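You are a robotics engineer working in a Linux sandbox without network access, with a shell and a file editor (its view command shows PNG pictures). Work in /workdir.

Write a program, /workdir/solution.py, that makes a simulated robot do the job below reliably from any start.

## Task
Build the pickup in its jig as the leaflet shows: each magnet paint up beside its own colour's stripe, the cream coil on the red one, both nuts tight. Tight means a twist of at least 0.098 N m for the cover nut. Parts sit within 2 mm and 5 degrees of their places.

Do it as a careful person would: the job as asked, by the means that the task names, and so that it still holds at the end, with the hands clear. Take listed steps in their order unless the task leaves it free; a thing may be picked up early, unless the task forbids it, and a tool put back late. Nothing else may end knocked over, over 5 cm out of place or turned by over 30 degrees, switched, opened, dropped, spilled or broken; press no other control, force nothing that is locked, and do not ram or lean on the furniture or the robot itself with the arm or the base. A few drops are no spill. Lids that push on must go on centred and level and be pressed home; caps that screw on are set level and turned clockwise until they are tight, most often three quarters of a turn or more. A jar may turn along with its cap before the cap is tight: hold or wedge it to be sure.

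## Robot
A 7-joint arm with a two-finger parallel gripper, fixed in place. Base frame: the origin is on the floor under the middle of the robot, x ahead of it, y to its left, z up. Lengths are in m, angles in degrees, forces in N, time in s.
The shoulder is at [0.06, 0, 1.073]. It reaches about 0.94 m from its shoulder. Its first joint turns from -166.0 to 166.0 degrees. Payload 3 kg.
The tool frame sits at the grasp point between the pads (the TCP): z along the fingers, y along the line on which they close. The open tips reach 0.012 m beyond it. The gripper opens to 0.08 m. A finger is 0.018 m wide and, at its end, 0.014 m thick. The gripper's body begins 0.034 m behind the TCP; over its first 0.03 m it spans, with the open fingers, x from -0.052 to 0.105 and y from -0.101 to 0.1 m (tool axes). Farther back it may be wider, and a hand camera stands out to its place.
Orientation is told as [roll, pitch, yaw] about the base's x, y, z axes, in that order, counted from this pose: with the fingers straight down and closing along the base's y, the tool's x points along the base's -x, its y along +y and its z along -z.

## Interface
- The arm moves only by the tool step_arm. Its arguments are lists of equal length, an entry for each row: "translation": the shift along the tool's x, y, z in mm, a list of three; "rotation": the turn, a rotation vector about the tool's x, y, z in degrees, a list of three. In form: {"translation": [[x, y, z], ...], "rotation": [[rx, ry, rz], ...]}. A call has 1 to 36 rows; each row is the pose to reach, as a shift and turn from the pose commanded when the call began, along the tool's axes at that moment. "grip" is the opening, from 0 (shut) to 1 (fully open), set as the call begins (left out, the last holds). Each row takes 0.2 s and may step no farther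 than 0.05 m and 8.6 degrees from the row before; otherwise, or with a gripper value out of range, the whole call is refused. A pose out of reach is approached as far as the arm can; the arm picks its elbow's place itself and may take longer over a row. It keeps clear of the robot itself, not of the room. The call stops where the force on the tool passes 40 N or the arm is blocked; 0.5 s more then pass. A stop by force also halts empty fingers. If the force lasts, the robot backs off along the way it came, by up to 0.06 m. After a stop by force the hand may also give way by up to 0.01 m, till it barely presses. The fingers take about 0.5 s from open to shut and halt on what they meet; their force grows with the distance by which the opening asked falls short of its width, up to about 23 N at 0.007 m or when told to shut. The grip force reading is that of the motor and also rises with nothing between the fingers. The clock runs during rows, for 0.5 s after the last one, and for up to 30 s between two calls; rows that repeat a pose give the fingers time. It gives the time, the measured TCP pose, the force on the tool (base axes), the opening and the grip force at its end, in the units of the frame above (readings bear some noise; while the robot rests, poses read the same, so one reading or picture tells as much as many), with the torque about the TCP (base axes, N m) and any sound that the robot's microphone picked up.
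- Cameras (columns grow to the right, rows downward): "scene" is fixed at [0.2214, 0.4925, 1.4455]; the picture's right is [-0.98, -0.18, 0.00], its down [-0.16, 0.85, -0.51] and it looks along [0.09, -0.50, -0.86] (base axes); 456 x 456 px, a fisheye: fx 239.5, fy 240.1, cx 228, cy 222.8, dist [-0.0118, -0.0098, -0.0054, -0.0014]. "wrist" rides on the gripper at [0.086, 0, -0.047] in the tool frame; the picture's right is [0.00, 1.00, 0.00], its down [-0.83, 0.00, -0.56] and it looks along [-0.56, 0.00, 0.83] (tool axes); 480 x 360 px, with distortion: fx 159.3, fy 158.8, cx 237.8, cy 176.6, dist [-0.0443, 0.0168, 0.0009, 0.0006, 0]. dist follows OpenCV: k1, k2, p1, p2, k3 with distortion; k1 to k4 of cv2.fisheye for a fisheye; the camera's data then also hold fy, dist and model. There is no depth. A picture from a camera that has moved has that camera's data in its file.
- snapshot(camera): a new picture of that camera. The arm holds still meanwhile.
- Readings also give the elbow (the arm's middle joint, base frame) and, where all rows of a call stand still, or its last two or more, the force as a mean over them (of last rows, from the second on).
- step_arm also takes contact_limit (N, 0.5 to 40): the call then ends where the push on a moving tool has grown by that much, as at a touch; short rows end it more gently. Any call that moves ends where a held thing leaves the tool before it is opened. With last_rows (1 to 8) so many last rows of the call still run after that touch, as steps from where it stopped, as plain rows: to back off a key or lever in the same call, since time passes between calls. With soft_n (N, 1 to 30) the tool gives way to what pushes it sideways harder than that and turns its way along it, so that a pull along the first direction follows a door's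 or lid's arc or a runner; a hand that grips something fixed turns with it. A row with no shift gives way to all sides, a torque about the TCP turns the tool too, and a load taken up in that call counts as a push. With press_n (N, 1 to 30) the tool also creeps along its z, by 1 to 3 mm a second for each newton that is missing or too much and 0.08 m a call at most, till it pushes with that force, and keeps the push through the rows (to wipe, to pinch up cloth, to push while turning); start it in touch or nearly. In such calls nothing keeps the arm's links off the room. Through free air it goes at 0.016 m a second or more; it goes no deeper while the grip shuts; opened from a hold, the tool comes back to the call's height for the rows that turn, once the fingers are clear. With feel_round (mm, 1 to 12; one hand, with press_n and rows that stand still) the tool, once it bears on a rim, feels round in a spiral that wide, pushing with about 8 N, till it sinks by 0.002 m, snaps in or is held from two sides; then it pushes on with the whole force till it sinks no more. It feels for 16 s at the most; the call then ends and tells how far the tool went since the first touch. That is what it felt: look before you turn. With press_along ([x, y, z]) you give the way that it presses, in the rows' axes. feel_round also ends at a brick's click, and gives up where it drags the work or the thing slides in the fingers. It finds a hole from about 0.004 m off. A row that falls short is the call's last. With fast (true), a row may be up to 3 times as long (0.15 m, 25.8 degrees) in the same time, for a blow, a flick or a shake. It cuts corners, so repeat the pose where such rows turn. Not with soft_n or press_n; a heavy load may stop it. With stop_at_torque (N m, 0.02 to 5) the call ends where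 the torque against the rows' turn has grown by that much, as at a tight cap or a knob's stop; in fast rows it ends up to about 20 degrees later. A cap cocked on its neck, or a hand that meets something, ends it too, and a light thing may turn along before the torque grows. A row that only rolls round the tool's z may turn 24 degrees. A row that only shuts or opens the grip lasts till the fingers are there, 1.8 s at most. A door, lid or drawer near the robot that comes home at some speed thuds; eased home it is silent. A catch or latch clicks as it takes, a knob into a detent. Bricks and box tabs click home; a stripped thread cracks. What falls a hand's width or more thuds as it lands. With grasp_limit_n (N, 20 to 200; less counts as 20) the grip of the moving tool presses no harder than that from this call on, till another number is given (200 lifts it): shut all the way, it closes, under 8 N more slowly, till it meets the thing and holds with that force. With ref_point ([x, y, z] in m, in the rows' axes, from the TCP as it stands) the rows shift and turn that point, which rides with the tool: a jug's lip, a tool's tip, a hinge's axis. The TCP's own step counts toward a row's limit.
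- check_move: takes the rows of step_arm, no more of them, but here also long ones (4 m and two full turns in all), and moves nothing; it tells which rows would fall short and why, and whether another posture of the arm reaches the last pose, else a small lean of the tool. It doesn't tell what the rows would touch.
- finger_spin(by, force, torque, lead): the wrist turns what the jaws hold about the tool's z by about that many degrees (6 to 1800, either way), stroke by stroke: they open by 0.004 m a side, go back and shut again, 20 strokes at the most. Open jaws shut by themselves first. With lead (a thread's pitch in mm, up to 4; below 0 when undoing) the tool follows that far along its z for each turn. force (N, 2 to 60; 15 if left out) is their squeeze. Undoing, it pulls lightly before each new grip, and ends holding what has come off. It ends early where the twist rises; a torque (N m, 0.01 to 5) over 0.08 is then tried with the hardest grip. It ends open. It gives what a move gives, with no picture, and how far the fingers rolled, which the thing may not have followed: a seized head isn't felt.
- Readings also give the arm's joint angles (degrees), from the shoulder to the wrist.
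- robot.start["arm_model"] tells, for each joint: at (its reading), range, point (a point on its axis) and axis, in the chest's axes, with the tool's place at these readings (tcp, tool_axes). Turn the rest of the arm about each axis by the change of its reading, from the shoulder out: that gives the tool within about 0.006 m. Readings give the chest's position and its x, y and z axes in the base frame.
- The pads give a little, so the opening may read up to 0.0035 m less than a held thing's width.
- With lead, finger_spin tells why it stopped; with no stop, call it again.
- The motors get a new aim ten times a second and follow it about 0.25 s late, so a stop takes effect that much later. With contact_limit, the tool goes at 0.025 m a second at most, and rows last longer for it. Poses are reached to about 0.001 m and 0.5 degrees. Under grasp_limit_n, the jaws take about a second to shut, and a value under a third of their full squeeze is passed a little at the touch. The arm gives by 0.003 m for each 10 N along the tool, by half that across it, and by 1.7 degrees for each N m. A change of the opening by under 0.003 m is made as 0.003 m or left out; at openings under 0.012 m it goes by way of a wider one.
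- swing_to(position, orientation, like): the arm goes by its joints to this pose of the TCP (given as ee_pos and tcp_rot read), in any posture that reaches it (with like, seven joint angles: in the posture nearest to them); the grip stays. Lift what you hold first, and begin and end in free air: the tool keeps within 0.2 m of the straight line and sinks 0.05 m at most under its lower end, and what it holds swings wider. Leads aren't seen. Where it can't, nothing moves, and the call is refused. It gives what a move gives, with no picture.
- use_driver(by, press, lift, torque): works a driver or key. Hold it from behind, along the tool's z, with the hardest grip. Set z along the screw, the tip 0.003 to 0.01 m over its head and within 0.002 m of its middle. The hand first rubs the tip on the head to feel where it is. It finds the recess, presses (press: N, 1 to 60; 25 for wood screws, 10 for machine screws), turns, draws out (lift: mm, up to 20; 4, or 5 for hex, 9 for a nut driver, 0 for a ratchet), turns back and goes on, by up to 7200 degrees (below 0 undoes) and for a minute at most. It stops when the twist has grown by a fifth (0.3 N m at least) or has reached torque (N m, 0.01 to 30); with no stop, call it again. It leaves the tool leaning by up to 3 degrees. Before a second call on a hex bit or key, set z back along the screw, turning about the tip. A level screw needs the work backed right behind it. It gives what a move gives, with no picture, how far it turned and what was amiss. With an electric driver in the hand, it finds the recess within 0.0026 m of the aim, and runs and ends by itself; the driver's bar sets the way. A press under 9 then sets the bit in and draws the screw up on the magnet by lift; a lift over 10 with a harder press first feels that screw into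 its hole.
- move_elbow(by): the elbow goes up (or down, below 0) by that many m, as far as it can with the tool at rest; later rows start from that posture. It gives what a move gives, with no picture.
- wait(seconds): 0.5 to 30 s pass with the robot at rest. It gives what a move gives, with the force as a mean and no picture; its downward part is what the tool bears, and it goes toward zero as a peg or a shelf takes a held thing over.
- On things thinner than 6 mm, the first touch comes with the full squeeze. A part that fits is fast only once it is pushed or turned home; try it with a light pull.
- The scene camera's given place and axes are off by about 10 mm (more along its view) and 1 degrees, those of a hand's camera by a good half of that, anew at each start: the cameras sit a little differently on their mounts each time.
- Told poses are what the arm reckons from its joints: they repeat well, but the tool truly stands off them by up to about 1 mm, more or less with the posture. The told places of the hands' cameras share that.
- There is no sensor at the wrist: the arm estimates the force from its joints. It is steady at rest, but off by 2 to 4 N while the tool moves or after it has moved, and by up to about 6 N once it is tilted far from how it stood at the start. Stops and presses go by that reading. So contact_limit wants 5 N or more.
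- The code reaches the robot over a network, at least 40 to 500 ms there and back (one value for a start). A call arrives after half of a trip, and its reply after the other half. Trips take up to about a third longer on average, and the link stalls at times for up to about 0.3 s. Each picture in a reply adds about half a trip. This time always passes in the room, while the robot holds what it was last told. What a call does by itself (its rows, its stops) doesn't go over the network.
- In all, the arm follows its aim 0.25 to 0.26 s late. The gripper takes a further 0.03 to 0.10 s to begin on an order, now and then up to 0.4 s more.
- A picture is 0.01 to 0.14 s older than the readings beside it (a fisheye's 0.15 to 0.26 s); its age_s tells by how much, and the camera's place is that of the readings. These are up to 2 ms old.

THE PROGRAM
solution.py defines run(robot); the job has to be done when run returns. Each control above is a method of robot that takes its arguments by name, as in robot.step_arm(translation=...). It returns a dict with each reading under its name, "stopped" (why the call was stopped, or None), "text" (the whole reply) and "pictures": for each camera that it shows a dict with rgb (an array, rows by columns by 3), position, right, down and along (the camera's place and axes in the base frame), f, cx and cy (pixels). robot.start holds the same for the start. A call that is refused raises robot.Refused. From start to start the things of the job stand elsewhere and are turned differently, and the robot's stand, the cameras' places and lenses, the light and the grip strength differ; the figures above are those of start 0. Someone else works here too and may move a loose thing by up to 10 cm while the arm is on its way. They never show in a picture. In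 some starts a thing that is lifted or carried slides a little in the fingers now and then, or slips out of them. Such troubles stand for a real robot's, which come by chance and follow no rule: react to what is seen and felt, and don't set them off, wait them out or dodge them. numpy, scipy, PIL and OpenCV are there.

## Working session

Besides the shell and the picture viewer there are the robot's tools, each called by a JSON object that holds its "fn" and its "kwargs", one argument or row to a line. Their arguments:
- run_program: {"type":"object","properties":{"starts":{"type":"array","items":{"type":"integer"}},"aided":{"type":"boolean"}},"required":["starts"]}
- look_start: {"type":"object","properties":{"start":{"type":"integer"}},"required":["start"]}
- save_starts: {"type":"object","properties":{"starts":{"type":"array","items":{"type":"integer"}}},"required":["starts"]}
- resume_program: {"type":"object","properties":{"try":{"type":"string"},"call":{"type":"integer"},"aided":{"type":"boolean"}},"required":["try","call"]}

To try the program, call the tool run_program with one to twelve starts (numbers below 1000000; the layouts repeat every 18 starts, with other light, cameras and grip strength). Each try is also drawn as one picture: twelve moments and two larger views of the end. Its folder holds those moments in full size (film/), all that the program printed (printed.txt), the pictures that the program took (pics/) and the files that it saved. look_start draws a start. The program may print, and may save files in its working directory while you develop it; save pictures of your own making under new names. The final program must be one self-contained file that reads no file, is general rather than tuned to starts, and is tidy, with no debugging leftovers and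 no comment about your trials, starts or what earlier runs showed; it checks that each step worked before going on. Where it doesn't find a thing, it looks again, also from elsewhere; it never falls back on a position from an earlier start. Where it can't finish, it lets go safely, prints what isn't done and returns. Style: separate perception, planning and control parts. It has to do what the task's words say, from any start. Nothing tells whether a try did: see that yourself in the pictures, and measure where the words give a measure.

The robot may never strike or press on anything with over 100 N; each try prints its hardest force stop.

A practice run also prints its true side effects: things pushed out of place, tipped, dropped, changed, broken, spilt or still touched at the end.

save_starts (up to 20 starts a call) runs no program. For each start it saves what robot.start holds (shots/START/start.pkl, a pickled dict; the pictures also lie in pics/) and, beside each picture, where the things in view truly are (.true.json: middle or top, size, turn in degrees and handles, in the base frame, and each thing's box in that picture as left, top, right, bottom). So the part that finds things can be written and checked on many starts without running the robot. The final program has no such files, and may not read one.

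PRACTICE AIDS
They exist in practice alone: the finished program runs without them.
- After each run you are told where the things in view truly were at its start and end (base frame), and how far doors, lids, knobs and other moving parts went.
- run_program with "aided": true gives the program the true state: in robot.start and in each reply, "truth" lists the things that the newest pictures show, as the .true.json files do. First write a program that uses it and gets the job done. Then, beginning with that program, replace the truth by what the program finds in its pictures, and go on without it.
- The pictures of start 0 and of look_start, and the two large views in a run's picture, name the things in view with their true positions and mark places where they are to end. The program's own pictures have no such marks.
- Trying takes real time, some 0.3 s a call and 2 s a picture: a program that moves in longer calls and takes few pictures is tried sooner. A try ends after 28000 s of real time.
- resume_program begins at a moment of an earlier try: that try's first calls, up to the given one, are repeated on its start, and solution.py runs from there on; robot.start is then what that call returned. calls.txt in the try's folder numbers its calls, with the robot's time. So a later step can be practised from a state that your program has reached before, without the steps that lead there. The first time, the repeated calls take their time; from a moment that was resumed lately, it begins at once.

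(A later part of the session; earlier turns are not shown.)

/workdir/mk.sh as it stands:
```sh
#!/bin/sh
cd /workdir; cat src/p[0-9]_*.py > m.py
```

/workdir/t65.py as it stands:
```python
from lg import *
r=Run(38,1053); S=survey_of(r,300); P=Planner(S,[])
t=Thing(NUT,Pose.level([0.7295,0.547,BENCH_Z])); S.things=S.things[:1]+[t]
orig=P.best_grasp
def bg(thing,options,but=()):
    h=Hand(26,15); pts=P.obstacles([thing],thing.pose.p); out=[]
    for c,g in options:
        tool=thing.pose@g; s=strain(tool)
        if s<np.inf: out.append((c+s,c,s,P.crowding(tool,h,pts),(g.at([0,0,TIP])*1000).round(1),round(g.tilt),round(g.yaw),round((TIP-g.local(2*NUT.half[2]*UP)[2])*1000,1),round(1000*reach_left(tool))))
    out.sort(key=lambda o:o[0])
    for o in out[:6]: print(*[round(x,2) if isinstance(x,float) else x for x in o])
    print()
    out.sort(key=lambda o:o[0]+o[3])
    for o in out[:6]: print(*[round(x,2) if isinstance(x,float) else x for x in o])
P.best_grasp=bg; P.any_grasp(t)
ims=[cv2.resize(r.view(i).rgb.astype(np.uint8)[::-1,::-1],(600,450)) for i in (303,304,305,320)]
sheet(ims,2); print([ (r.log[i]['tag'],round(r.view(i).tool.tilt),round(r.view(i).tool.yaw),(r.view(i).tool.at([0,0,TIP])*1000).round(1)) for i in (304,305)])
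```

```bash
cd /workdir && cat src/p9_job.py
```

```text
# ======================================================================================
# Control: getting to know the bench
# ======================================================================================

HIGH_Z = BENCH_Z + 0.31
OPEN_HAND = Hand(FULL_GAP / MM)

# Tool poses round the jig that show the camera's mount: ahead and aside (m), height (m), turn and lean.
CALIBRATION_LOOKS = [(0, 0, 0.14, 0, 0), (0.05, 0, 0.085, 0, 22), (0.03, 0, 0.06, 0, 0), (-0.005, 0, 0.085, 0, -22),
                     (0.05, 0, 0.065, -90, 0), (0.02, 0, 0.1, -45, 0), (0.02, 0, 0.1, 45, 0), (0.05, 0, 0.065, 90, 0),
                     (0, 0.12, 0.145, 0, 0), (0, -0.1, 0.145, 0, 0)]
# Tool places in the bench's frame from which all of the bench is seen.
SURVEY_LOOKS = ([(x, y, 0.157) for x, way in ((-0.34, 1), (-0.14, -1), (0.06, 1), (0.25, -1))
                 for y in (-0.15, -0.01, 0.12)[::way]]
                + [(0.25, -0.15, 0.3), (0.44, -0.1, 0.3), (0.42, 0.2, 0.3), (0.25, 0.15, 0.3), (0.05, 0.04, 0.3)])
# Camera places in the bench's frame from which the work in the jig is checked.
WORK_LOOKS = [(0.09, -0.05, 0.175), (-0.03, -0.05, 0.175), (-0.03, 0.05, 0.175), (0.09, 0.05, 0.175)]


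class Scout:
    """Takes the hand camera round, and keeps what is known of the bench."""

    def __init__(self, robot):
        self.arm = Arm(robot)
        self.built = []
        self.phantoms = []    # finds that a closer look didn't bear out
        self.jig = self.survey = self.planner = self.record = None

    def travel(self, target):
        route = target and self.planner.route(self.arm.pose, target, Hand(self.arm.gap, load=self.arm.load))
        if not route:
            raise Setback("there is no free way for the hand")
        self.arm.go(route)

    def straighten_arm(self):
        """Brings the elbow back to the top, from where it drifts as the wrist turns."""
        arm, bench = self.arm, self.planner.bench
        home = Pose.tool(bench.at([0, -0.05, 0.157]), bench.yaw + 90)
        with suppress(Setback):
            self.travel(home)
        arm.follow(line(arm.pose, arm.pose.at_height(HIGH_Z)))
        arm.reach_out(home.at_height(HIGH_Z))
        arm.move(home)

    def find_jig(self):
        arm, tried = self.arm, []
        guesses = spot_jig(arm.snapshot()) + spot_jig(arm.snapshot("scene"))
        for _ in range(8):
            guesses = [(score, pose) for score, pose in guesses if 0.3 < flat_distance(pose.p, SHOULDER) < 0.85
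                       and all(flat_distance(pose.p, place) > 0.1 for place in tried)]
            tried.append(max(guesses, key=lambda guess: guess[0])[1].p if guesses
                         else SHOULDER + 0.6 * heading(45 * len(tried)))
            way = bearing(tried[-1] - SHOULDER)
            arm.reach_out(Pose.tool(tried[-1] - 0.1 * heading(way), way).at_height(HIGH_Z))
            arm.set_gap(FULL_GAP / MM)
            view = arm.look()
            seen = spot_jig(view)
            score, jig, met = max(((score, *stripes_in(view, pose, (10, 10, 10, 0, 0, 5))) for score, pose in seen),
                                  key=lambda fit: fit[0] + fit[2])
            if met > 0.5 and score + met > 1.05:
                return jig.at_height(JIG_Z)
            guesses += seen
        raise Setback("the jig isn't to be seen")

    def measure_jig(self):
        arm, jig = self.arm, self.find_jig()
        ahead, views, readings = bench_frame(jig).yaw + 90, [], []
        arm.move(Pose.tool(jig.p, ahead).at_height(HIGH_Z))
        for forward, aside, height, spin, lean in CALIBRATION_LOOKS:
            place = jig.p + forward * heading(ahead + spin) + aside * heading(ahead + 90) + height * UP
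            views.append(arm.look_from(Pose.tool(place, ahead + spin, lean)))
            readings.append(arm.reply["ee_pos"])
        mount, jig, agreeing = calibrate(views, readings, jig)
        if agreeing < len(views) - 3:
            raise Setback("the pictures of the jig don't agree")
        arm.remount(mount)
        self.jig = jig

    def look_over_bench(self, wanted):
        """Surveys the bench for the wanted kinds of parts; gives the views of the bench and of the jig."""
        bench = bench_frame(self.jig)
        if self.planner:
            self.straighten_arm()
        views = [self.arm.look_from(Pose.tool(bench.at(place), bench.yaw + 90)) for place in SURVEY_LOOKS]
        work_views = self.look_over_work()
        self.survey = Survey(views + work_views, self.jig, self.built, wanted, self.phantoms, self.survey)
        self.planner = Planner(self.survey, self.arm.snags)
        self.record = self.record or Record(work_views, self.strays())
        return views, work_views

    def look_over_work(self):
        """Views of the jig from the same four places each time, so that they can be compared."""
        arm, bench = self.arm, bench_frame(self.jig)
        tool = Pose.tool(np.zeros(3), bench.yaw + 180, 25)
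        looks = [tool.shifted(bench.at(place) - tool.at(CAMERA_AT)) for place in WORK_LOOKS]
        if self.planner:
            self.travel(reachable(looks[0], 12 * MM))
        return [arm.look_from(look) for look in looks]

    def anchor(self, views):
        return [anchored(view, self.jig) for view in views]

    def look_round(self, place):
        """Views from above, on all sides of a place."""
        views = []
        for way in range(0, 360, 60):
            if look := self.planner.overlook(place + 0.07 * heading(way), self.planner.bench.yaw + 180, 0.16):
                self.travel(look)
                views.append(self.arm.look())
        return views

    def strays(self):
        """The loose parts on the jig."""
        return [thing for thing in self.survey.loose if (np.abs(self.jig.local(thing.pose.p))[:2] < JIG.half[:2]).all()]

    def inspect(self, thing, earlier=()):
        """Takes a picture and updates the thing's pose from it; a thing that isn't there is forgotten."""
        views = [*earlier, self.arm.look()]
        pose, shown = recognise(thing, views)
        if shown < (0.62 if thing.kind is NUT and not earlier else 0.35 if thing.kind.small else 0.45):
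            self.forget(thing)
            raise Missing(f"the {thing.kind.name} isn't where it was seen")
        thing.pose = pose
        return views

    def forget(self, thing):
        self.survey.things.remove(thing)
        self.phantoms.append(thing)

    def visit(self, thing):
        """Looks at a thing from close above it."""
        yaw = self.planner.bench.yaw + 90
        if grasp := self.planner.any_grasp(thing):
            yaw = (thing.pose @ grasp).yaw
        self.travel(self.planner.viewpoint(thing, yaw))
        views = self.inspect(thing)
        if thing.kind in COILS:
            self.travel(self.planner.overlook(thing.pose.p, yaw, 0.12))
            views = self.inspect(thing, views)
            if rounder_ahead(thing, views[-1]) < 0:
                thing.pose = thing.pose @ Pose.level([0, 0, 0], 180)
        return views

    def search(self, kind, place, seats=()):
        """Looks for a fallen part round the pose that it is thought to have, and on the jig."""
        sheet = Sheet(Pose(place.p).at_height(BENCH_Z), 0.2, 0.2, MM)
        views = self.look_round(sheet.frame.p)
        work_views = self.look_over_work() if flat_distance(place.p, self.jig.p) < 0.24 else []
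        return Search(self.survey, sheet, views, work_views, self.record).find(kind, seats, place.R[:, 2])


# ======================================================================================
# Control: handling the parts
# ======================================================================================

class Handler(Scout):
    """Takes parts up and sets them down."""

    def take(self, thing, grasp, views):
        """Shuts the fingers on a thing and leaves it standing."""
        handling = HANDLING[thing.kind]
        over = max(thing.top - (thing.pose @ grasp).p[2] + TIP, 0) + 14 * MM
        self.travel(self.planner.above(thing.pose @ grasp, OPEN_HAND, over))
        self.inspect(thing, views)
        widths = (handling.width - 3.5, handling.width + 2)
        try:
            tool = self.arm.grip(thing.pose @ grasp, handling.opening, widths, thing.kind.name)
        except Setback:
            if self.arm.gap < 2:
                self.forget(thing)
            raise
        self.survey.things.remove(thing)
        return tool

    def lift(self, load):
        self.arm.load = load
        self.arm.move(self.arm.pose.lifted(12 * MM), step=4 * MM)

    def pick(self, thing, grasp, views):
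        self.lift(Thing(thing.kind, centred(self.take(thing, grasp, views).inverse() @ thing.pose, thing.kind)))

    def let_go(self, opening):
        """Opens the fingers and draws the hand up."""
        self.arm.set_gap(opening)
        self.arm.move(self.planner.above(self.arm.pose, OPEN_HAND, 30 * MM), step=0.01)
        self.arm.set_gap(FULL_GAP / MM)

    def set_down(self, tool, kind=None):
        """Sets the load on the bare bench, where it is then of the given kind."""
        arm, load = self.arm, self.arm.load
        self.travel(tool and tool.lifted(12 * MM))
        arm.look()
        ended = arm.lower(tool.lifted(-0.5 * MM), 6).tool
        if ended.p[2] > tool.p[2] + 12 * MM:
            raise Setback("something is in the way on the bench")
        held = ended @ load.pose
        foot = Pose.level(held.at(load.kind.half[2] * UP), held.yaw).at_height(BENCH_Z)
        self.survey.things.append(Thing(kind or load.kind, foot, 3.0))
        self.let_go(arm.gap + 12)

    def slide(self, rest, target):
        """Slides the magnet rest along the bench by one of its rails."""
        arm, views = self.arm, self.visit(rest)
        grasp = target and self.planner.any_grasp(rest, bound_for=target)
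        if not grasp:
            raise Setback("the magnet rest can't be slid")
        self.take(rest, grasp, views)
        start = arm.pose
        end = start.shifted(target.p - rest.pose.p)
        way = [pose.lifted(2 * MM) for pose in (start, *line(start, end, 4 * MM))]
        arm.follow(way + [end], contact_limit=20)
        for thing in [*riders(rest, self.survey.loose), rest]:
            thing.pose = thing.pose.shifted((arm.pose.p - start.p) * (1, 1, 0))
        self.survey.things.append(rest)
        self.let_go(HANDLING[REST].opening)

    def hover(self, tool, height=20 * MM):
        self.travel(self.planner.above(tool, OPEN_HAND, height))
        self.arm.look()

    def touch(self, tool):
        """Lowers the shut fingertips onto something; tells how far over the given pose they meet it."""
        self.hover(tool)
        self.arm.set_gap(0)
        return self.arm.lower(tool.lifted(-2.5 * MM), 6).tool.p[2] - tool.p[2] - TOUCH

    def feel(self, thing):
        """How far the middle of a thing's top lies over where it should, as the fingertips have it."""
        high = self.touch(self.planner.probe(thing))
        self.let_go(0)
        return high

    def gauge_height(self):
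        """Takes the fingertips' true height from a touch on the bare jig."""
        high = self.feel(*self.survey.of_kind(JIG))
        if high > 4 * MM:
            raise Setback("the fingertips meet something on the jig")
        self.arm.remount(replace(self.arm.mount, told_at=self.arm.mount.told_at - high * UP))

    def drag(self, fallen):
        """Draws a fallen part along under the fingertips; gives the place where it then is."""
        arm, shift = self.arm, self.planner.way_out(fallen)
        tool = self.planner.drag(fallen, shift)
        if not tool:
            raise Setback(f"the hand can't get at the {fallen.kind.name}")
        self.touch(tool)
        arm.follow(line(arm.pose, arm.pose.shifted(shift), 2 * MM), press_n=7, press_along=(-UP @ arm.pose.R).tolist())
        arm.pose = arm.reading()
        self.let_go(0)
        return fallen.middle.shifted(shift)

    def lift_off(self, fallen, sequel=lambda fallen: True, tipping=False):
        """Brings a fallen part to a free spot that suits the sequel, or else a little way on; gives its new place."""
        grasp = self.planner.rough_grasp(fallen, tipping)
        if not grasp:
            return self.drag(fallen)
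        tool, width, opening = grasp
        self.hover(tool, fallen.skin[:, 2].max() + TIP + 14 * MM - tool.p[2])
        tool = self.arm.grip(tool, opening, (min(width, fallen.kind.half.min() / MM), opening), fallen.kind.name)
        self.lift(self.planner.rough_load(fallen, tool, tipping))
        middle = (tool @ self.arm.load.pose).inverse() @ fallen.middle
        self.set_down(self.planner.put_down(self.arm.load, fallen.middle.p,
                                            lambda thing: sequel(Fallen(fallen.kind, thing.pose @ middle))))
        return self.survey.things.pop().pose @ middle

    def tip(self, fallen):
        """Lets a nut go at such a slant that it falls a quarter turn nearer to the right way up."""
        def can_tip(nut):
            return self.planner.rough_grasp(nut, tipping=True)

        return self.lift_off(fallen, tipping=True) if can_tip(fallen) else self.lift_off(fallen, can_tip)

    def topple(self, fallen):
        """Pushes over a part that stands on its edge; gives the place where it then is."""
        poses = self.planner.topple(fallen)
        if not poses:
            return self.lift_off(fallen, self.planner.topple)
        self.arm.snags.append(poses[0])    # should it stay standing, it gets another kind of push
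        self.hover(poses[0])
        self.arm.set_gap(0)
        self.arm.lower(poses[0])
        self.arm.follow(poses, contact_limit=12)
        self.let_go(0)
        return Pose(poses[-1].p)

    def turn_over(self, fallen):
        """Lets a magnet that lies paint down fall end over end; gives the place where it then is."""
        arm, poses = self.arm, self.planner.somersault(fallen)
        if not poses:
            return self.lift_off(fallen, self.planner.somersault)
        self.hover(poses[0])
        arm.grip(poses[0], 31, (18, 24), fallen.kind.name)
        arm.go(poses)
        arm.set_gap(45)
        arm.move(arm.pose.lifted(0.07), step=5 * MM)
        arm.move(Pose(arm.pose.p, poses[0].R))
        arm.set_gap(FULL_GAP / MM)
        return Pose(2 * poses[-1].p - fallen.middle.p)


# ======================================================================================
# Control: the job
# ======================================================================================

class Job(Handler):
    """Works through the leaflet's steps, and takes up again after each setback."""

    PATIENCE = 10    # setbacks in a row

    def __init__(self, robot):
        super().__init__(robot)
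        self.todo = list(BUILD)
        self.rest_home = None    # where the magnet rest stood, while it is slid away from there

    # ---- getting a part into the fingers

    def seat_for(self, thing):
        return next(seat for seat in self.todo if seat.kind is thing.kind.part)

    def next_grasp(self, thing):
        """The grasp that brings a part on its way: into its seat or, for a lying pole, onto its foot."""
        if thing.kind is LYING_POLE:
            return self.planner.scoop(thing)
        seat = self.seat_for(thing)
        return self.planner.fitting_grasp(thing, seat, self.jig @ Pose.level(np.array(seat.at) * MM))

    def move_aside(self, thing, views=None):
        """Takes a part to a free spot, if possible one from which it can go on in one move."""
        views = views or self.visit(thing)
        grasp = self.planner.any_grasp(thing)
        if not grasp:
            return self.make_room(thing)
        self.pick(thing, grasp, views)
        self.set_down(self.planner.put_down(self.arm.load, thing.pose.p, self.next_grasp))

    def make_room(self, thing):
        rests = [rest for rest in self.survey.of_kind(REST) if riders(rest, [thing])]
        if blocker := self.planner.blocker(thing):
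            self.move_aside(blocker)
        elif rests:
            self.rest_home = self.rest_home or rests[0].pose
            self.slide(rests[0], self.planner.slide(rests[0]))
        else:
            self.survey.things.remove(thing)
            self.retrieve(thing.kind.part, self.lift_off(Fallen.like(thing)))

    def clear_jig(self):
        for _ in range(12):
            if strays := self.strays():
                self.move_aside(max(strays, key=lambda thing: (bool(self.planner.any_grasp(thing)), thing.belief)))
        if self.record.strays:
            self.record = Record(self.look_over_work(), self.strays())

    def choose(self, kind):
        """The loose part of a kind that is surest and easiest to take."""
        things = [thing for thing in self.survey.loose if thing.kind.part is kind]
        if not things:
            raise Missing(f"no {kind.name} is to be seen")
        things = [thing for thing in things if thing.belief > Survey.CERTAIN] or things
        things.sort(key=lambda thing: (thing.kind is LYING_POLE, -thing.belief))
        return next((thing for thing in things if self.next_grasp(thing)), things[0])

    def fetch(self, seat):
        """Ends with a part for the seat in the fingers, held so that it can go in."""
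        for _ in range(6):
            thing = self.choose(seat.kind)
            views = self.visit(thing)
            grasp = self.next_grasp(thing)
            if not grasp:
                self.move_aside(thing, views)
                continue
            self.pick(thing, grasp, views)
            if thing.kind is seat.kind:
                return
            self.set_down(self.planner.stand_up(self.arm.load, thing.pose.p), POLE)
        raise Setback(f"the {seat.kind.name} can't be taken as its seat needs")

    # ---- putting it in

    def place_of(self, seat):
        """The seat's pose, reckoned from the part that takes it."""
        place = (self.built[0].pose if self.built else self.jig) @ Pose.level(np.array(seat.at) * MM)
        if seat.kind is POLE:
            coils = [thing.pose for thing in self.built if thing.kind in COILS]
            return min(coils, key=lambda coil: flat_distance(coil.p, place.p)) @ Pose.level([seat.at[0] * MM, 0, 0])
        return place

    def insert(self, seat):
        arm = self.arm
        tool = self.planner.tool_at(self.place_of(seat), seat.kind, arm.load.pose.inverse())
        self.travel(tool.lifted(seat.hover * MM))
        view = arm.look()
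        tool = tool.shifted((view.tool.p - anchored(view, self.jig).tool.p) * (1, 1, 0))
        ended = arm.lower(tool.lifted(seat.release * MM), 12 if seat.kind is POLE else 8).tool
        highest = tool.p[2] + (max(seat.release, 0) + {POLE: 3, NUT: 7}.get(seat.kind, 2)) * MM
        if ended.p[2] > highest:
            ended = arm.feel_in().tool
        if ended.p[2] > highest:
            raise Setback(f"the {seat.kind.name} stops short of its seat")
        if seat.kind is NUT:
            self.fasten(seat, tool, caught=ended.p[2] > tool.p[2] + 2 * MM)
        else:
            self.let_go(seat.opening)

    def fasten(self, seat, tool, caught):
        """Tightens the nut on its stud; one whose thread doesn't take is upside down, and comes off to be turned."""
        tight = caught and self.arm.screw(tool, seat.opening)
        self.let_go(seat.opening)
        if not tight:
            place = self.tip(Fallen(NUT, self.place_of(seat).lifted(NUT.half[2]) @ OVERTURNED))
            raise Astray("the nut's thread didn't take", NUT, place)

    def feels_seated(self, seat):
        """Whether the fingertips meet the part at the height that it has in its seat."""
        return abs(self.feel(Thing(seat.kind, self.place_of(seat)))) < 1.9 * MM

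    def tick_off(self, seat, views):
        """Enters a part as built, and measures the parts that take the next ones."""
        self.todo.remove(seat)
        self.built.append(Thing(seat.kind, self.place_of(seat)))
        self.survey.things.append(self.built[-1])
        self.record = Record(views, self.strays())
        takers = {POLE: [BASEPLATE], COVER: [], NUT: []}.get(seat.kind, [BASEPLATE, *COILS])
        views = self.anchor(views)
        for thing in self.built:
            if thing.kind in takers:
                thing.pose = seated_pose(thing, views) or thing.pose

    def do_step(self):
        seat = self.todo[0]
        if abs(self.arm.reply["joint angles"][2]) > 30:
            self.straighten_arm()
        self.clear_jig()
        if not self.built:
            self.gauge_height()
        self.fetch(seat)
        self.insert(seat)
        place = self.place_of(seat)
        if not self.feels_seated(seat):
            raise Astray(f"the {seat.kind.name} isn't felt in its seat", seat.kind, place)
        views = self.look_over_work()
        if not seat.kind.small and not seated_pose(Thing(seat.kind, place), self.anchor(views)):
            raise Astray(f"the {seat.kind.name} isn't seen in its seat", seat.kind, place)
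        self.tick_off(seat, views)

    # ---- after a setback

    def open_seats(self, kind):
        """The seats whose turn it is, if they are for that kind; a nut can't drop into its seat."""
        return [seat for seat in self.todo if seat.kind is kind is self.todo[0].kind and kind is not NUT]

    def retrieve(self, kind, place):
        """Finds a part near a place and, unless it is in a seat, gets it to lie properly on the bench."""
        for _ in range(6):
            seats = self.open_seats(kind)
            fallen = self.search(kind, place, [self.place_of(seat) for seat in seats])
            if not fallen:
                return
            seat = next((seat for seat in seats if fallen.is_at(self.place_of(seat))), None)
            if seat and self.feels_seated(seat):
                return self.tick_off(seat, self.look_over_work())
            if not fallen.on_bench:
                place = self.lift_off(fallen)
            elif kind is NUT and (fallen.lie == "sideways" or fallen.upside_down):
                place = self.tip(fallen)
            elif kind is not POLE and fallen.lie == "sideways":
                place = self.topple(fallen)
            elif fallen.upside_down:
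                place = self.turn_over(fallen)
            else:
                self.survey.things.append(fallen.thing())
                with suppress(Missing):
                    return self.visit(self.survey.things[-1])
                place = self.lift_off(fallen)

    def lacking(self, belief=0.0):
        """The kinds of which fewer parts are known, with such belief, than are still needed."""
        known = [thing.kind.part for thing in self.survey.loose if thing.belief > belief]
        needed = [seat.kind for seat in self.todo]
        return [kind for kind in dict.fromkeys(needed) if known.count(kind) < needed.count(kind)]

    def take_stock(self):
        """Surveys the bench, and searches all of it for the parts that the survey lacks."""
        views, work_views = self.look_over_bench([seat.kind for seat in self.todo])
        for kind in self.lacking(Survey.CERTAIN):
            seats = [self.place_of(seat) for seat in self.open_seats(kind)]
            if fallen := Search(self.survey, self.survey.sheet, views, work_views, self.record).find(kind, seats):
                self.retrieve(kind, fallen.middle)

    def free_hand(self):
        arm = self.arm
        if arm.load:
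            arm.move(arm.pose.lifted(0.02), step=5 * MM)
            self.set_down(self.planner.put_down(arm.load, arm.pose.p))
        elif self.planner:
            self.let_go(max(arm.gap + 6, 20))

    def recover(self, setback):
        """Gets hand and bench back into a known state."""
        if isinstance(setback, Missing) and not self.lacking():
            return
        self.free_hand()
        if not self.jig:
            self.measure_jig()
        if isinstance(setback, Astray):
            self.retrieve(setback.kind.part, setback.place)
        self.take_stock()

    # ---- the whole job

    def put_rest_back(self):
        if self.rest_home and not any(seat.kind in MAGNETS for seat in self.todo):
            for rest in self.survey.of_kind(REST):
                self.slide(rest, self.rest_home)
                self.rest_home = None

    def leave(self):
        """Lets go of anything that is still held, on what is under it, and takes the hand clear."""
        arm = self.arm
        with suppress(Setback, arm.robot.Refused):
            self.free_hand()
        with suppress(Setback, arm.robot.Refused):
            if arm.load:
                arm.lower(arm.pose.lifted(BENCH_Z - arm.pose.at(arm.load.pose.p)[2]), 6)
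                arm.set_gap(arm.gap + 12)
        arm.follow(line(arm.pose, arm.pose.at_height(HIGH_Z)))

    def run(self):
        setback, in_a_row = Setback("nothing is known yet"), 0
        while self.todo and in_a_row < self.PATIENCE:
            try:
                if setback:
                    self.recover(setback)
                else:
                    self.put_rest_back()
                setback = None
                if self.todo:
                    self.do_step()
                in_a_row = 0
            except (Setback, self.arm.robot.Refused) as trouble:
                print("Setback:", trouble)
                setback, in_a_row = trouble, in_a_row + 1
        self.leave()
        print("Not done: " + ", ".join(seat.kind.name for seat in self.todo) if self.todo else "The pickup is built.")
        if self.rest_home:
            print("Not done: the magnet rest isn't back in its place.")


def run(robot):
    Job(robot).run()
```

```bash
cd /workdir && cat src/p8_arm.py src/p6_find.py
```

```text
# ======================================================================================
# Control: the arm
# ======================================================================================

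class Setback(Exception):
    """A step didn't go as planned; the message tells what was seen or felt."""


class Missing(Setback):
    """A part isn't where it was last seen."""


class Astray(Setback):
    """A part isn't in the fingers or in its seat, but somewhere near the pose `place`."""

    def __init__(self, message, kind, place):
        super().__init__(message)
        self.kind, self.place = kind, place


class Arm:
    """Moves the tool through poses given in the frame that the hand camera's readings define."""

    def __init__(self, robot):
        self.robot = robot
        self.reply = robot.start
        self.mount = Mount()
        self.load = None    # the part in the fingers, in the tool's frame
        self.load_gap = 0.0
        self.snags = []     # poses that the tool didn't get to, or at which it didn't get its part
        self.offset = np.zeros(3)    # from the tool's reading to its place as the hand camera's data have it
        self.pose = self.reading()   # where the tool is told to be

    def reading(self):
        return Pose(self.reply["ee_pos"] + self.offset, turn("xyz", self.reply["tcp_rot"]) @ FINGERS_DOWN)

    @property
    def gap(self):
        """The fingers' opening in mm."""
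        return self.reply["finger_gap"] / MM

    def snapshot(self, camera="wrist"):
        picture = self.robot.snapshot(camera=camera)["pictures"][camera]
        return View(picture, self.mount, self.gap * MM) if camera == "wrist" else View(picture)

    def look(self):
        """A picture from rest in free air; it also tells how far the tool stands off its aim."""
        view = self.snapshot()
        self.offset = view.tool.p - self.reply["ee_pos"]
        self.pose = self.pose.towards(view.tool, 0.5 if self.is_at(self.pose, 1.2, 0.8) else 0.8)
        return view

    def remount(self, mount):
        self.mount = mount
        self.look()
        self.pose = self.reading()

    def look_from(self, pose):
        self.move(reachable(pose, 12 * MM))
        return self.look()

    def follow(self, poses, **options):
        """Runs rows through the poses; False if the arm stopped on the way or fell short."""
        poses = [self.pose, *map(reachable, poses)]
        poses = [pose for start, end in zip(poses, poses[1:]) for pose in line(start, end, 0.045)]
        for first in range(0, len(poses), 36):
            aims = poses[first:first + 36]
            rows = [self.pose.inverse() @ aim for aim in aims]
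            self.reply = self.robot.step_arm(
                translation=[(row.p / MM).tolist() for row in rows],
                rotation=[Rotation.from_matrix(row.R).as_rotvec(degrees=True).tolist() for row in rows], **options)
            short = "out of reach" in self.reply["text"] and not self.is_at(aims[-1], 8, 3)
            arrived = not self.reply["stopped"] and not short
            self.pose = aims[-1] if arrived and self.is_at(aims[-1], 4, 1.5) else self.reading()
            self.check_load()
            if not arrived:
                return False
        return True

    def is_at(self, aim, millimetres, degrees):
        return np.linalg.norm(self.reading().p - aim.p) < millimetres * MM and self.reading().angle_to(aim) < degrees

    def check_load(self):
        if self.load and (self.gap < self.load_gap - 4 or "left the tool" in (self.reply["stopped"] or "")):
            load, self.load = self.load, None
            raise Astray(f"the {load.kind.name} has slipped from the fingers", load.kind, self.pose @ load.pose)

    def go(self, poses, **options):
        if not self.follow(poses + poses[-1:], **options):
            self.snags.append(poses[-1])
            raise Setback(self.reply["stopped"] or "the arm fell short of its aim")

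    def move(self, target, step=0.03, **options):
        self.go(line(self.pose, target, step), **options)

    def set_gap(self, gap):
        self.load = None
        self.follow([self.pose] * 3, grip=min(1.0, gap * MM / FULL_GAP))

    def grip(self, tool, opening, widths, name):
        """Goes down round a part and shuts the fingers on it; gives the tool's pose as it then is."""
        self.snags.append(tool)
        self.follow([tool.at_height(self.pose.p[2])] * 3, grip=opening * MM / FULL_GAP)
        if self.lower(tool).tool.p[2] > tool.p[2] + 2 * MM:
            raise Setback(f"the fingers met something over the {name}")
        self.set_gap(0)
        if not widths[0] < self.gap < widths[1]:
            raise Setback(f"the fingers shut to {self.gap:.0f} mm on the {name}")
        self.snags.pop()
        self.load_gap = self.gap
        return self.snapshot().tool

    def lower(self, target, limit=8):
        """Goes slowly down to the target or to a touch, and gives the view from where it ends."""
        above = target.at_height(self.pose.p[2])
        if not self.follow(line(self.pose, above) + line(above, target, 3 * MM) + [target], contact_limit=limit):
            self.pose = target.at_height(self.pose.p[2])
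        return self.snapshot()

    def feel_in(self):
        """Feels round with what the fingers hold till it sinks into or onto its place; gives the view from there."""
        self.follow([self.pose] * 3, press_n=6, feel_round=3)
        self.pose = self.reading()
        return self.snapshot()

    def spin_down(self):
        """Runs the nut between the fingers down its stud, by more than all its turns or till it keeps resisting."""
        wrist, rolled, resisted = self.reply["joint angles"][6], 0, 0
        while rolled < 360 * NUT_TURNS and resisted < 2:
            self.reply = self.robot.finger_spin(by=720, force=15, torque=1.5 * NUT_TORQUE, lead=NUT_PITCH)
            self.pose = self.reading()
            if "nothing" in self.reply["text"]:
                raise Astray("the nut has left the fingers", NUT, Pose(self.pose.p))
            rolled += self.reply["fingers rolled"]
            resisted = resisted + 1 if self.reply["fingers rolled"] < 700 else 0
        self.roll(wrist - self.reply["joint angles"][6])

    def roll(self, angle, **options):
        """Turns the tool about its own axis, clockwise as seen from behind."""
        angles = np.linspace(0, angle, int(abs(angle) / 8) + 2)[1:]
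        return self.follow([self.pose @ Pose.level([0, 0, 0], by) for by in angles], **options)

    def wring(self, start, opening, **options):
        """One tightening stroke with the hardest grip; gives how far the hand has turned."""
        self.move(start)
        self.set_gap(0)
        if abs(self.gap - HANDLING[NUT].width) > 1.5:
            raise Astray("there is no nut on the stud", NUT, Pose(start.p))
        self.roll(90, **options)
        turned = start.angle_to(self.pose)
        self.set_gap(opening)
        return turned

    def screw(self, seated, opening):
        """Screws a nut on till the pads slide round it; True if it then bears more than the torque asked, twice."""
        start, self.load = self.pose.at_height(seated.p[2]), None
        self.spin_down()
        for _ in range(3):
            for _ in range(2):
                self.wring(start, opening)
            if all(self.wring(start, opening, stop_at_torque=1.15 * NUT_TORQUE) < 40 for _ in range(2)):
                return True
        return False

    def swing(self, pose, joints):
        """Goes by the joints to a pose, in the posture nearest to `joints`; False where there is no such way."""
        angles = Rotation.from_matrix(pose.R @ FINGERS_DOWN).as_euler("xyz", degrees=True)
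        try:
            self.reply = self.robot.swing_to(position=pose.p.tolist(), orientation=angles.tolist(),
                                             like=[float(angle) for angle in joints])
        except self.robot.Refused:
            return False
        self.pose = self.reading()
        return not self.reply["stopped"]

    def pose_at(self, joints):
        model = self.robot.start["arm_model"]
        pose = Pose(np.array(model["tcp"], float), np.array(model["tool_axes"], float).T)
        for at, point, axis, angle in reversed(list(zip(model["at"], model["point"], model["axis"], joints))):
            spin = Rotation.from_rotvec(np.array(axis) / np.linalg.norm(axis) * (angle - at), degrees=True).as_matrix()
            pose = Pose(np.array(point) - spin @ point, spin) @ pose
        return pose.lifted(SHOULDER[2])

    def reach_out(self, target):
        """Takes the working posture, elbow up, at a pose high over the bench; if need be by way of standing tall."""
        way = bearing(target.p - SHOULDER)
        posture = np.array([way, 0, 0, 125, 0, 60, 0])
        if self.swing(target, posture):
            return
        folded = np.array(self.reply["joint angles"], float)
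        postures = [folded, np.r_[folded[:3], 50, folded[4:]], np.array([way, -10, 0, 50, 0, 90, 0]), posture]
        for (before, after), share in product(zip(postures, postures[1:]), (1 / 3, 2 / 3, 1)):
            joints = before + (after - before) * share
            self.swing(self.pose_at(joints), joints)
        if not self.swing(target, posture):
            raise Setback("the arm finds no way over the bench")


# ======================================================================================
# Perception: finding the parts on the bench
# ======================================================================================

def materials_of(tint):
    """How much each cell looks like each material, from its tint relative to the bare bench."""
    light, red, blue = np.moveaxis(tint, -1, 0)
    warm = red - blue
    grey = ramp(warm, 0.15, 0.3) * ramp(-warm, -1.0, -0.8)
    layers = {
        "pale": grey * ramp(light, -0.35, 0.05),
        "dark": grey * ramp(-light, 0.0, 0.3),
        "steel": grey * ramp(light, -0.55, -0.25),
        "wood": ramp(warm, 0.7, 0.9) * ramp(-red, -1.1, -0.8),
        "brass": ramp(-blue, 0.5, 0.7) * ramp(-red, -0.9, -0.7),
        "red": ramp(red, 0.8, 1.2),
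        "blue": ramp(-warm, 0.35, 0.65),
    }
    layers["wood or paint"] = np.minimum(ramp(warm, 0.6, 0.8) + layers["blue"], 1.0)
    return layers


class Mosaic:
    """Several views laid on one sheet; at the right height (mm over the bench) they agree on what lies there."""

    def __init__(self, views, sheet):
        self.views, self.sheet = views, sheet
        self.ranges = np.array([np.linalg.norm(sheet.points - view.camera.p, axis=-1) for view in views], np.float32)

    def tints(self, height):
        for view in self.views:
            colours, seen = self.sheet.lay(view, BENCH_Z + height * MM)
            yield tint_of(colours) - view.bench_tint, seen

    @lru_cache(12)
    def materials(self, height, voters=5):
        """What the nearest views agree on."""
        tints, seen = map(np.array, zip(*self.tints(height)))
        nearest = np.argsort(np.where(seen, self.ranges, np.inf), 0)
        turns = np.arange(voters)[:, None, None] % np.maximum(seen.sum(0), 1)
        votes = np.take_along_axis(tints, np.take_along_axis(nearest, turns, 0)[..., None], 0)
        return materials_of(np.sort(votes, 0)[voters // 2] * seen.any(0)[..., None])

    @lru_cache(16)
    def clear(self, height):
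        """The cells through which some view shows the bare bench."""
        bare = np.any([seen & (ranges < 0.45) & (np.abs(cv2.blur(tint[..., 1] - tint[..., 2], (3, 3))) < 0.15)
                       for (tint, seen), ranges in zip(self.tints(height), self.ranges)], 0)
        return self.sheet.opened(bare, 4 * MM)

    def rings(self, height, radius):
        """For each cell, how well the edges round it follow a circle, whatever their contrast."""
        cell = self.sheet.cell / MM
        grain, total = 0.0, 0.05
        for (tint, seen), ranges in zip(self.tints(height), self.ranges):
            smooth = cv2.GaussianBlur(tint * np.float32([1, 2.5, 2.5]), (0, 0), 0.7 / cell)
            down, across = np.gradient(smooth, cell, axis=(0, 1))
            slope, weight = across + 1j * down, seen * (0.15 / ranges) ** 3
            grain = grain + weight * (slope ** 2).sum(2) / ((np.abs(slope) ** 2).sum(2) + 0.025 ** 2)
            total = total + weight
        steps = np.arange(-int((radius + 2) / cell), int((radius + 2) / cell) + 1) * cell
        around = steps + 1j * steps[:, None]
        band = np.exp(-0.5 * ((np.abs(around) - radius) / 0.6) ** 2)
        kernel = band / band.sum() * np.exp(2j * np.angle(around))
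        return sum(cv2.filter2D(part(grain / total), -1, part(kernel)) for part in (np.real, np.imag))

    def find(self, kind, support, allowed=True, count=1):
        """The likeliest things of a kind that stand `support` mm over the bench, on the allowed cells."""
        height, level = support + kind.face, BENCH_Z + support * MM
        if kind is POLE:
            return [Thing(kind, Pose.level(self.sheet.points[spot]).at_height(level), 3 * score)
                    for score, spot in self.sheet.peaks(self.rings(height, 4.6) * allowed, count, 9 * MM)]
        shown = allowed & ~self.clear(height) if kind.small else allowed
        placements = self.sheet.search(
            {material: self.materials(height)[material] * shown for _, material, *_ in kind.pattern},
            lambda mean: sum(weight * mean(*term) for weight, *term in kind.pattern),
            [0] if kind.round else range(0, 180, 10 if kind.small else 6), count, apart=0.9 * kind.size[1] * MM)
        things = []
        for score, pose in placements:
            face = pose.at_height(BENCH_Z + height * MM).p
            views = sorted((view for view in self.views if view.sees(face)),
                           key=lambda view: np.linalg.norm(view.camera.p - face))[:4]
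            if score > 0.3 and views:
                pose, met = fit_pose(views, kind.outline, pose.at_height(level),
                                     (3, 3, 0, 0, 0, 0 if kind.round else 6), (3.5, 2.5, 1.5))
                things.append(Thing(kind, pose, score + met))
        return things


class Survey:
    """What a set of views shows of the bench: the loose parts, and the height of whatever else is there."""

    CREDIBLE, CERTAIN = 1.1, 1.7
    TALLEST = 0.27
    CARDS_FROM, CARD_SLOPE = 0.14, 1.4    # behind this line stand the leaflets, leaning back

    def __init__(self, views, jig, built, wanted, phantoms, earlier):
        self.sheet = Sheet(bench_frame(jig), 0.51, 0.30, 1.5 * MM)
        self.mosaic = Mosaic(views, self.sheet)
        self.front = int(np.median(np.argmax(self.mosaic.clear(0), 0)))
        self.built, self.phantoms = built, phantoms
        self.things = [Thing(JIG, jig.at_height(BENCH_Z)), *built]
        for kind in (HOLDER, COVER, BASEPLATE, CREAM_COIL, BLACK_COIL, *MAGNETS):
            if kind in wanted or kind is HOLDER:
                self.find_large(kind)
        self.find_rest()
        self.ground = self.measure_ground()
        self.find_small([NUT], wanted.count(NUT))
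        self.find_small([POLE, LYING_POLE], wanted.count(POLE))
        if earlier:    # what has come since is a fallen part
            self.ground = np.minimum(self.ground, earlier.ground)

    @cached_property
    def clutter(self):
        """Points on the tops and sides of all that is no known part, and along the bench's front edge."""
        tops = np.dstack([self.sheet.points[..., :2], ndimage.maximum_filter(self.ground, 3)])[::3, ::3]
        points = [tops[tops[..., 2] > BENCH_Z], self.sheet.points[self.front, ::3]]
        for z in BENCH_Z + np.arange(0.012, self.TALLEST, 0.012):
            higher = tops[..., 2] > z
            points.append(tops[higher & ~ndimage.binary_erosion(higher, border_value=1)] * (1, 1, 0) + z * UP)
        return np.vstack(points)

    def depth(self, points):
        """How far behind the bench's front edge points are."""
        return self.sheet.frame.local(points)[..., 1] - self.sheet.y[self.front]

    @property
    def loose(self):
        return [thing for thing in self.things if thing.kind not in (JIG, HOLDER) and thing not in self.built]

    def of_kind(self, *kinds):
        return [thing for thing in self.things if thing.kind in kinds]

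    def keep(self, found, count):
        """Adds the most credible finds, of which no two share a spot; each time one proved false, it takes more."""
        kept = []
        for thing in sorted(found, key=lambda thing: -thing.belief):
            false = sum(thing.kind is other.kind and flat_distance(thing.pose.p, other.pose.p) < 6 * MM
                        for other in self.phantoms)
            if (thing.belief > self.CREDIBLE + false * (self.CERTAIN - self.CREDIBLE)
                    and all(flat_distance(thing.pose.p, other.pose.p) > 9.4 * MM for other in kept)):
                kept.append(thing)
        self.things += kept[:count]

    def find_large(self, kind):
        allowed = ~footprints(self.things, self.sheet) & (self.depth(self.sheet.points) > 0)
        supports = (0, REST.size[2]) if kind in MAGNETS else (0,)
        self.keep([thing for support in supports for thing in self.mosaic.find(kind, support, allowed)], 1)

    def find_rest(self):
        """The rest lies squarely under the magnets while both are on it; they hide much of it then."""
        raised = [thing.pose for thing in self.loose if thing.kind in MAGNETS and thing.pose.p[2] > BENCH_Z]
        allowed = ~footprints([thing for thing in self.things if thing.kind not in MAGNETS], self.sheet)
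        if len(raised) == 2:
            middle = Pose((raised[0].p + raised[1].p) / 2, raised[0].R).at_height(BENCH_Z)
            self.things.append(Thing(REST, middle))
        else:
            self.keep(self.mosaic.find(REST, 0, allowed), 1)

    def find_small(self, kinds, count):
        """Small parts may be on the bench, on the jig, or on or in the holder."""
        if not count:
            return
        open_ground = self.sheet.shrunk(self.ground == BENCH_Z, 6 * MM) & (self.mosaic.ranges.min(0) < 0.29)
        places = [(self.mosaic, 0, open_ground & ~footprints(self.things, self.sheet, 1.0))]
        for base in self.of_kind(JIG, HOLDER):
            length, width, height = base.kind.size
            sheet = Sheet(base.pose, (length + 30) * MM / 2, (width + 30) * MM / 2, MM)
            mosaic = Mosaic(self.mosaic.views, sheet)
            allowed = base.footprint(sheet, 2.0) & ~footprints([t for t in self.things if t is not base], sheet)
            places += [(mosaic, support, allowed) for support in ((10, height) if base.kind is HOLDER else (height,))]
        self.keep([thing for kind in kinds for mosaic, support, allowed in places
                   if kind.round or support == 0
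                   for thing in mosaic.find(kind, support, allowed, count + 2 if kind.round else 4)], count + 2)

    def measure_ground(self):
        """Heights of all that is bigger than a nut and no known part, carved out by the lines of sight."""
        bulk = ~self.mosaic.clear(0) & ~footprints(self.things, self.sheet, 6.0)
        bulk[:self.front + 6] = False
        bulk = standing = self.sheet.opened(bulk, 14 * MM)
        heights = np.zeros(bulk.shape)
        for height in (20, 40, 60, 90, 130):
            heights[standing] = height * MM
            standing = standing & ~self.mosaic.clear(height)
        heights[standing] = self.TALLEST
        cards = np.minimum(self.CARD_SLOPE * self.sheet.cell * np.cumsum(bulk, 0), self.TALLEST) * bulk
        heights = np.where(self.sheet.y[:, None] > self.CARDS_FROM, ndimage.maximum_filter1d(cards, 13), heights)
        heights[:self.front] = -BENCH_Z
        return BENCH_Z + heights


POLE_GLINT = 1.1 * MM    # a pole's near bevel shines and its far one is hidden, so its top seems this much nearer


def recognise(thing, views):
    """The pose in which close views show a thing near where it is thought to be, and how well they do (0 to 1)."""
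    kind = thing.kind
    if kind is POLE:
        sheet = Sheet(thing.pose, 14 * MM, 14 * MM, 0.2 * MM)
        near = np.hypot(*np.meshgrid(sheet.x, sheet.y)) < 5 * MM
        pole, = Mosaic(views, sheet).find(kind, (thing.pose.p[2] - BENCH_Z) / MM, near)
        towards = heading(bearing(np.mean([view.camera.p for view in views], 0) - pole.pose.p))
        return Pose(pole.pose.p - POLE_GLINT * towards, thing.pose.R), pole.belief / 3
    return fit_pose(views, kind.outline, thing.pose, (10, 10, 0, 0, 0, 0 if kind.round else 10), (5, 3, 2, 1.5))


def rounder_ahead(coil, view):
    """From a view over a coil's middle: how much fuller the corners at its -x end are than those at its +x end."""
    fuller = 0.0
    for x, y in product((-1, 1), repeat=2):
        outward = heading(bearing((x, y)))
        points = [[(47.65 * x, 11.2 * y, 14.2) - depth * outward + aside * np.cross(UP, outward)
                   for aside in (-1.5, 0, 1.5)] for depth in (0.4, 3.1, 5.8)]
        outside, corner, inside = view.sample(view.project(coil.pose.at(np.array(points) * MM))).mean(1)
        fuller -= x * np.clip((corner - outside) @ (inside - outside) / (((inside - outside) ** 2).sum() + 1), 0, 1)
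    return fuller


def seated_pose(thing, views):
    """The pose in which the views show a large part in its seat; None if they don't."""
    outline = studs_outline if thing.kind is BASEPLATE else thing.kind.outline
    pose, met = fit_pose(views, outline, thing.pose, (3, 3, 0, 0, 0, 3), (5, 3, 2, 1.5))
    near = flat_distance(pose.p, thing.pose.p) < 2 * MM and pose.angle_to(thing.pose) < 3
    return pose if near and met > (0.2 if thing.kind is COVER else 0.45) else None
```

```bash
cd /workdir && sh mk.sh && python3 t65.py && cat dbg.py | head -150
```

```text
3.75 3.18 0.57 inf [0.  0.  5.5] 24 45 5.1 5
3.8 3.18 0.62 inf [0.  0.  5.5] 24 30 5.1 4
3.85 3.62 0.23 inf [2.8 2.8 6.3] 30 45 6.1 12
3.88 3.62 0.26 inf [3.5 2.  6.3] 30 30 6.1 12
3.97 3.18 0.79 inf [0.  0.  5.5] 24 -150 5.1 4
3.97 3.62 0.36 inf [2.  3.5 6.3] 30 60 6.1 8

6.42 6.19 0.24 2.01 [0.  0.  7.8] 42 -150 2.4 30
83.33 83.1 0.23 1.73 [-3.5 -2.   7.8] 42 -150 -0.3 33
83.29 83.1 0.19 1.87 [-3.9 -1.   7.8] 42 -165 -0.3 28
3.75 3.18 0.57 inf [0.  0.  5.5] 24 45 5.1 5
3.8 3.18 0.62 inf [0.  0.  5.5] 24 30 5.1 4
3.85 3.62 0.23 inf [2.8 2.8 6.3] 30 45 6.1 12
[('fetch/move_aside/pick/take/inspect', 42, -150, array([725.9, 545.1, 774.9])), ('fetch/move_aside/pick/take/lower', 42, -150, array([726.2, 545. , 748.3]))]

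# ---------------- development only
import pickle, time, traceback, functools
LOG=[]; EVENTS=[]; STACK=[]
NAME={BASEPLATE:'baseplate',RED_MAGNET:'red magnet',BLUE_MAGNET:'blue magnet',CREAM_COIL:'cream coil',BLACK_COIL:'black coil',COVER:'pickup cover',REST:'magnet rest',HOLDER:'pole holder',NUT:'cover nut',POLE:'pole piece',LYING_POLE:'pole piece'}
class Tap:
    def __init__(s,robot): s.r=robot; s.start=robot.start; s.Refused=robot.Refused; s.last=robot.start; s.n=0
    def __getattr__(s,name):
        f=getattr(s.r,name)
        def g(**kw):
            r=f(**kw)
            if name!='check_move': s.n+=1
            if name=='snapshot':
                p=dict(r['pictures'][kw['camera']]); j=JOB[0]
                ok,png=cv2.imencode('.png',p['rgb']); p['rgb']=(PICS.tell(),len(png)); PICS.write(png.tobytes())
                p.update(tag='/'.join(STACK),truth=r.get('truth'),gap=s.last['finger_gap'],call=s.n,time=s.last['time_s'],aim=(j.arm.pose.p,j.arm.pose.R),load=j.arm.load and (j.arm.load.kind.name,j.arm.load.pose.p,j.arm.load.pose.R),step=len(j.built),joints=s.last['joint angles']); LOG.append(p)
                if j.arm.load and p['truth']: inhand(j,View(r['pictures']['wrist'],j.arm.mount),p['truth'])
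            elif 'ee_pos' in r:
                if 'left the tool' in (r['stopped'] or ''): NOTES.append('SLIP %s step %d'%(JOB[0].arm.load and JOB[0].arm.load.kind.name,len(JOB[0].built))); say('SLIP at',(JOB[0].jig.local(r['ee_pos'])*1000).round(),'from',(JOB[0].jig.local(s.last['ee_pos'])*1000).round(),'dt %.1f'%(r['time_s']-s.last['time_s']),'rows',len(kw['translation']))
                s.last=r
                extra=[l[:200] for l in r['text'].split('\n') if not l.startswith(('time_s','ee_pos','tcp_rot','ft_force','wrist_t','finger_gap','grip_f','joint a','elbow','chest','truth','stopped in row','joints allow','mean','ft_')) and l.strip()]
                extra=[l for l in extra if not l.startswith('stops so far')]
                if r['stopped'] or extra: say('  !',name,(r['stopped'] or '')[:70],'F',r['ft_force'],'gap',r['finger_gap'],extra)
            return r
        return g
JOB=[None]
import builtins
TRACE=open('trace.txt','w'); PICS=open('pics.bin','wb')
def say(*a): builtins.print(f'[{TAP[0].n}|{len(LOG)-1}]'+' '*len(STACK),*a,file=TRACE,flush=True)
NOTES=[]
def print(*a): say(*a); NOTES.append(' '.join(map(str,a)))
TAP=[None]
def middle(pose,kind): return pose.at([0,0,kind.size[2]*MM/2])
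def nearest(kind,p,truth):
    c=[t for t in truth or [] if t['name']==NAME[kind]]
    return min(c,key=lambda t:np.linalg.norm(np.array(t['centre'])-p)) if c else None
def inhand(j,view,truth):
    w=view.tool@j.arm.load.pose; t=nearest(j.arm.load.kind,middle(w,j.arm.load.kind),truth)
    if t: say('  held',j.arm.load.kind.name,(view.tool.R.T@(t['centre']-middle(w,j.arm.load.kind))*1000).round(1),'tilt',t['tilt'],'vs',round(w.tilt),'' if j.arm.load.kind.small else 'yaw %.0f'%wrap(t['yaw']-w.yaw))
def traced(cls,name):
    f=getattr(cls,name)
    @functools.wraps(f)
    def g(*a,**k):
        d=[x.kind.name+(str((JOB[0].jig.local(x.pose.p)*1000).round())+'b%.2f'%x.belief if isinstance(x,Thing) else str(x.at)) for x in a if isinstance(x,(Thing,Seat))]
        if name not in('lower','inspect','take','let_go','look','look_over_work','touch','wring','look_round','search','feels_seated','pick'): say(name,*d)
        STACK.append(name)
        try: r=f(*a,**k)
        finally: STACK.pop()
        if name in('lower',): say(name,'off',((r.tool.p-a[1].p)*1000).round(2))
        if name in('touch','wring'): say(name,round(r*(1000 if name=='touch' else 1),1))
        if name=='take': say('  gap',a[0].arm.gap,'grasp',(a[2].p*1000).round(1),'tilt',round(a[2].tilt))
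        if name=='look_over_bench':
            j=a[0]; say([(t.kind.name[:5],*map(int,(j.jig.local(t.pose.p)*1000).round()),round(t.belief,2)) for t in j.survey.loose])
            EVENTS.append(('survey',len(LOG),j.survey.ground.astype(np.float32),j.survey.front,[(t.kind.name,t.pose.p,t.pose.R,t.belief) for t in j.survey.things]))
        if name=='measure_jig': j=a[0]; M=j.arm.mount; M=np.r_[M.error.p,Rotation.from_matrix(M.error.R).as_rotvec(),M.lift,M.told_at-CAMERA_AT]; say('jig',j.jig.p,j.jig.yaw,M); EVENTS.append(('jig',M,j.jig.p,j.jig.yaw))
        return r
    setattr(cls,name,g)
for n in 'measure_jig look_over_bench inspect visit take pick set_down move_aside make_room slide fetch insert recover let_go look_over_work look_round touch search retrieve drag topple tip lift_off turn_over straighten_arm feels_seated tick_off'.split(): traced(Job,n)
for n in 'feel_in lower screw wring'.split(): traced(Arm,n)
_recognise=recognise
def recognise(thing,views):
    pose,shown=_recognise(thing,views)
    t=nearest(thing.kind,middle(pose,thing.kind),LOG[-1]['truth'])
    say('  seen',thing.kind.name,len(views),'shown %.2f'%shown,'moved',((pose.p-thing.pose.p)[:2]*1000).round(1),'%.1f'%wrap(pose.yaw-thing.pose.yaw),*(('| true',((t['centre']-middle(pose,thing.kind))*1000).round(1),'' if thing.kind.round else round(wrap(t['yaw']-pose.yaw),1),'tilt',t['tilt']) if t else ()))
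    EVENTS.append(('seen',len(LOG),len(views),thing.kind.name,thing.pose.p,thing.pose.R,pose.p,pose.R,shown,'/'.join(STACK),t))
    return pose,shown
_ra=rounder_ahead
def rounder_ahead(c,v):
    f=_ra(c,v); t=nearest(c.kind,c.pose.p,LOG[-1]['truth']); say('  way round %.2f'%f,t and round(wrap(t['yaw']-c.pose.yaw))); return f
_seated=seated_pose
def seated_pose(thing,views):
    r=_seated(thing,views)
    if 'tick_off' not in STACK or not r: say('  seated',thing.kind.name,r and ((JOB[0].jig.local(r.p)*1000).round(1),round(wrap(r.yaw-JOB[0].jig.yaw),1)))
    return r
_find=Search.find
def find(s,kind,seats=(),top=UP):
    f=_find(s,kind,seats,top); j=JOB[0]
    EVENTS.append(('find',len(LOG),len(s.witnesses),kind.name,s.sheet.frame.p,[(t.kind.name,t.pose.p,t.pose.R,t.belief,t in j.built) for t in j.survey.things],[(p.p,p.R) for p in seats],RECORD[0],f and (f.middle.p,f.middle.R,f.upside_down)))
    tr=[t for p in LOG[-10:] for t in p['truth'] or []]
    if f:
        t=nearest(kind,f.middle.p,tr)
        say('  FOUND',kind.name,(j.jig.local(f.middle.p)*1000).round(),f.lie,'z',f.middle.R[:,2].round(2),'bench',f.on_bench,'down',f.upside_down,*(('| true',((t['centre']-f.middle.p)*1000).round(1),'tilt',t['tilt'],'yaw',round(wrap(t['yaw']-f.yaw,180))) if t else ()))
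    else: say('  NOT FOUND',kind.name,sorted({(*map(int,(j.jig.local(t['centre'])*1000).round()),t['tilt']) for t in tr if t['name']==NAME[kind]}))
    return f
Search.find=find
RECORD=[None]
_Record=Record
def Record(views,strays): RECORD[0]=len(LOG); return _Record(views,strays)
import os,re
START=int((re.findall(r'start(\d+)',os.getcwd()) or [0])[-1])
RNG=np.random.default_rng(START); DROPPED={}
DROP={}
_insert=Job.insert
def insert(j,seat):
    p=DROP.get(seat.kind,0) if 100<=START<1000 else 0
    if DROPPED.get(seat,0)<np.ceil(p) and RNG.random()<p-DROPPED.get(seat,0):
        DROPPED[seat]=DROPPED.get(seat,0)+1; arm=j.arm; load=arm.load
        tool=j.planner.tool_at(j.place_of(seat),seat.kind,load.pose.inverse())
        u=RNG.random()
        at=tool.p+RNG.normal(size=3)*(0.012,0.012,0) if u<0.35 else j.jig.at(RNG.uniform(-1,1,3)*(0.1,0.065,0)) if u<0.85 else (arm.pose.p+tool.p)/2
        t=Pose(np.r_[at[:2],BENCH_Z+0.03],turn('z',RNG.normal()*15)@tool.R@turn('yx',RNG.normal(size=2)*(10,6)))
        t=j.planner.above(t,Hand(arm.gap+10,arm.gap,load=load),0).lifted(RNG.uniform(0.006,0.025))
        j.travel(t); NOTES.append('DROP '+seat.kind.name); say('DROP',seat.kind.name,(j.jig.local((t@load.pose).p)*1000).round())
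        arm.set_gap(arm.gap+10)
        raise Astray('dropped',load.kind,arm.pose@load.pose)
    return _insert(j,seat)
Job.insert=insert
_follow=Arm.follow
def follow(a,poses,**o):
    start=a.pose; r=_follow(a,poses,**o)
    if not r and not a.reply['stopped']: say('  short',((a.pose.p-poses[-1].p)*1000).round(),round(a.pose.angle_to(poses[-1])),'turn',round(wrist_turn(start)),round(wrist_turn(poses[-1])),'rows',len(poses),a.reply['joint angles'],list(o))
    return r
Arm.follow=follow
def run(robot):
    np.set_printoptions(suppress=True, precision=4, linewidth=200)
    TAP[0]=Tap(robot); JOB[0]=Job(TAP[0])
    try: JOB[0].run()
    except Exception: traceback.print_exc(file=TRACE); NOTES.append('CRASH')
    finally:
        PICS.close(); pickle.dump((LOG,EVENTS),open('log.pkl','wb'))
        from collections import Counter
        builtins.print([f'{v}x {k[:70]}' for k,v in Counter(NOTES).items()])
        builtins.print('END todo',len(JOB[0].todo),'calls',TAP[0].n,'pics',len(LOG),'t',TAP[0].last['time_s'],'MB',__import__('resource').getrusage(0).ru_maxrss//1000,'cpu',round(time.process_time()))
```

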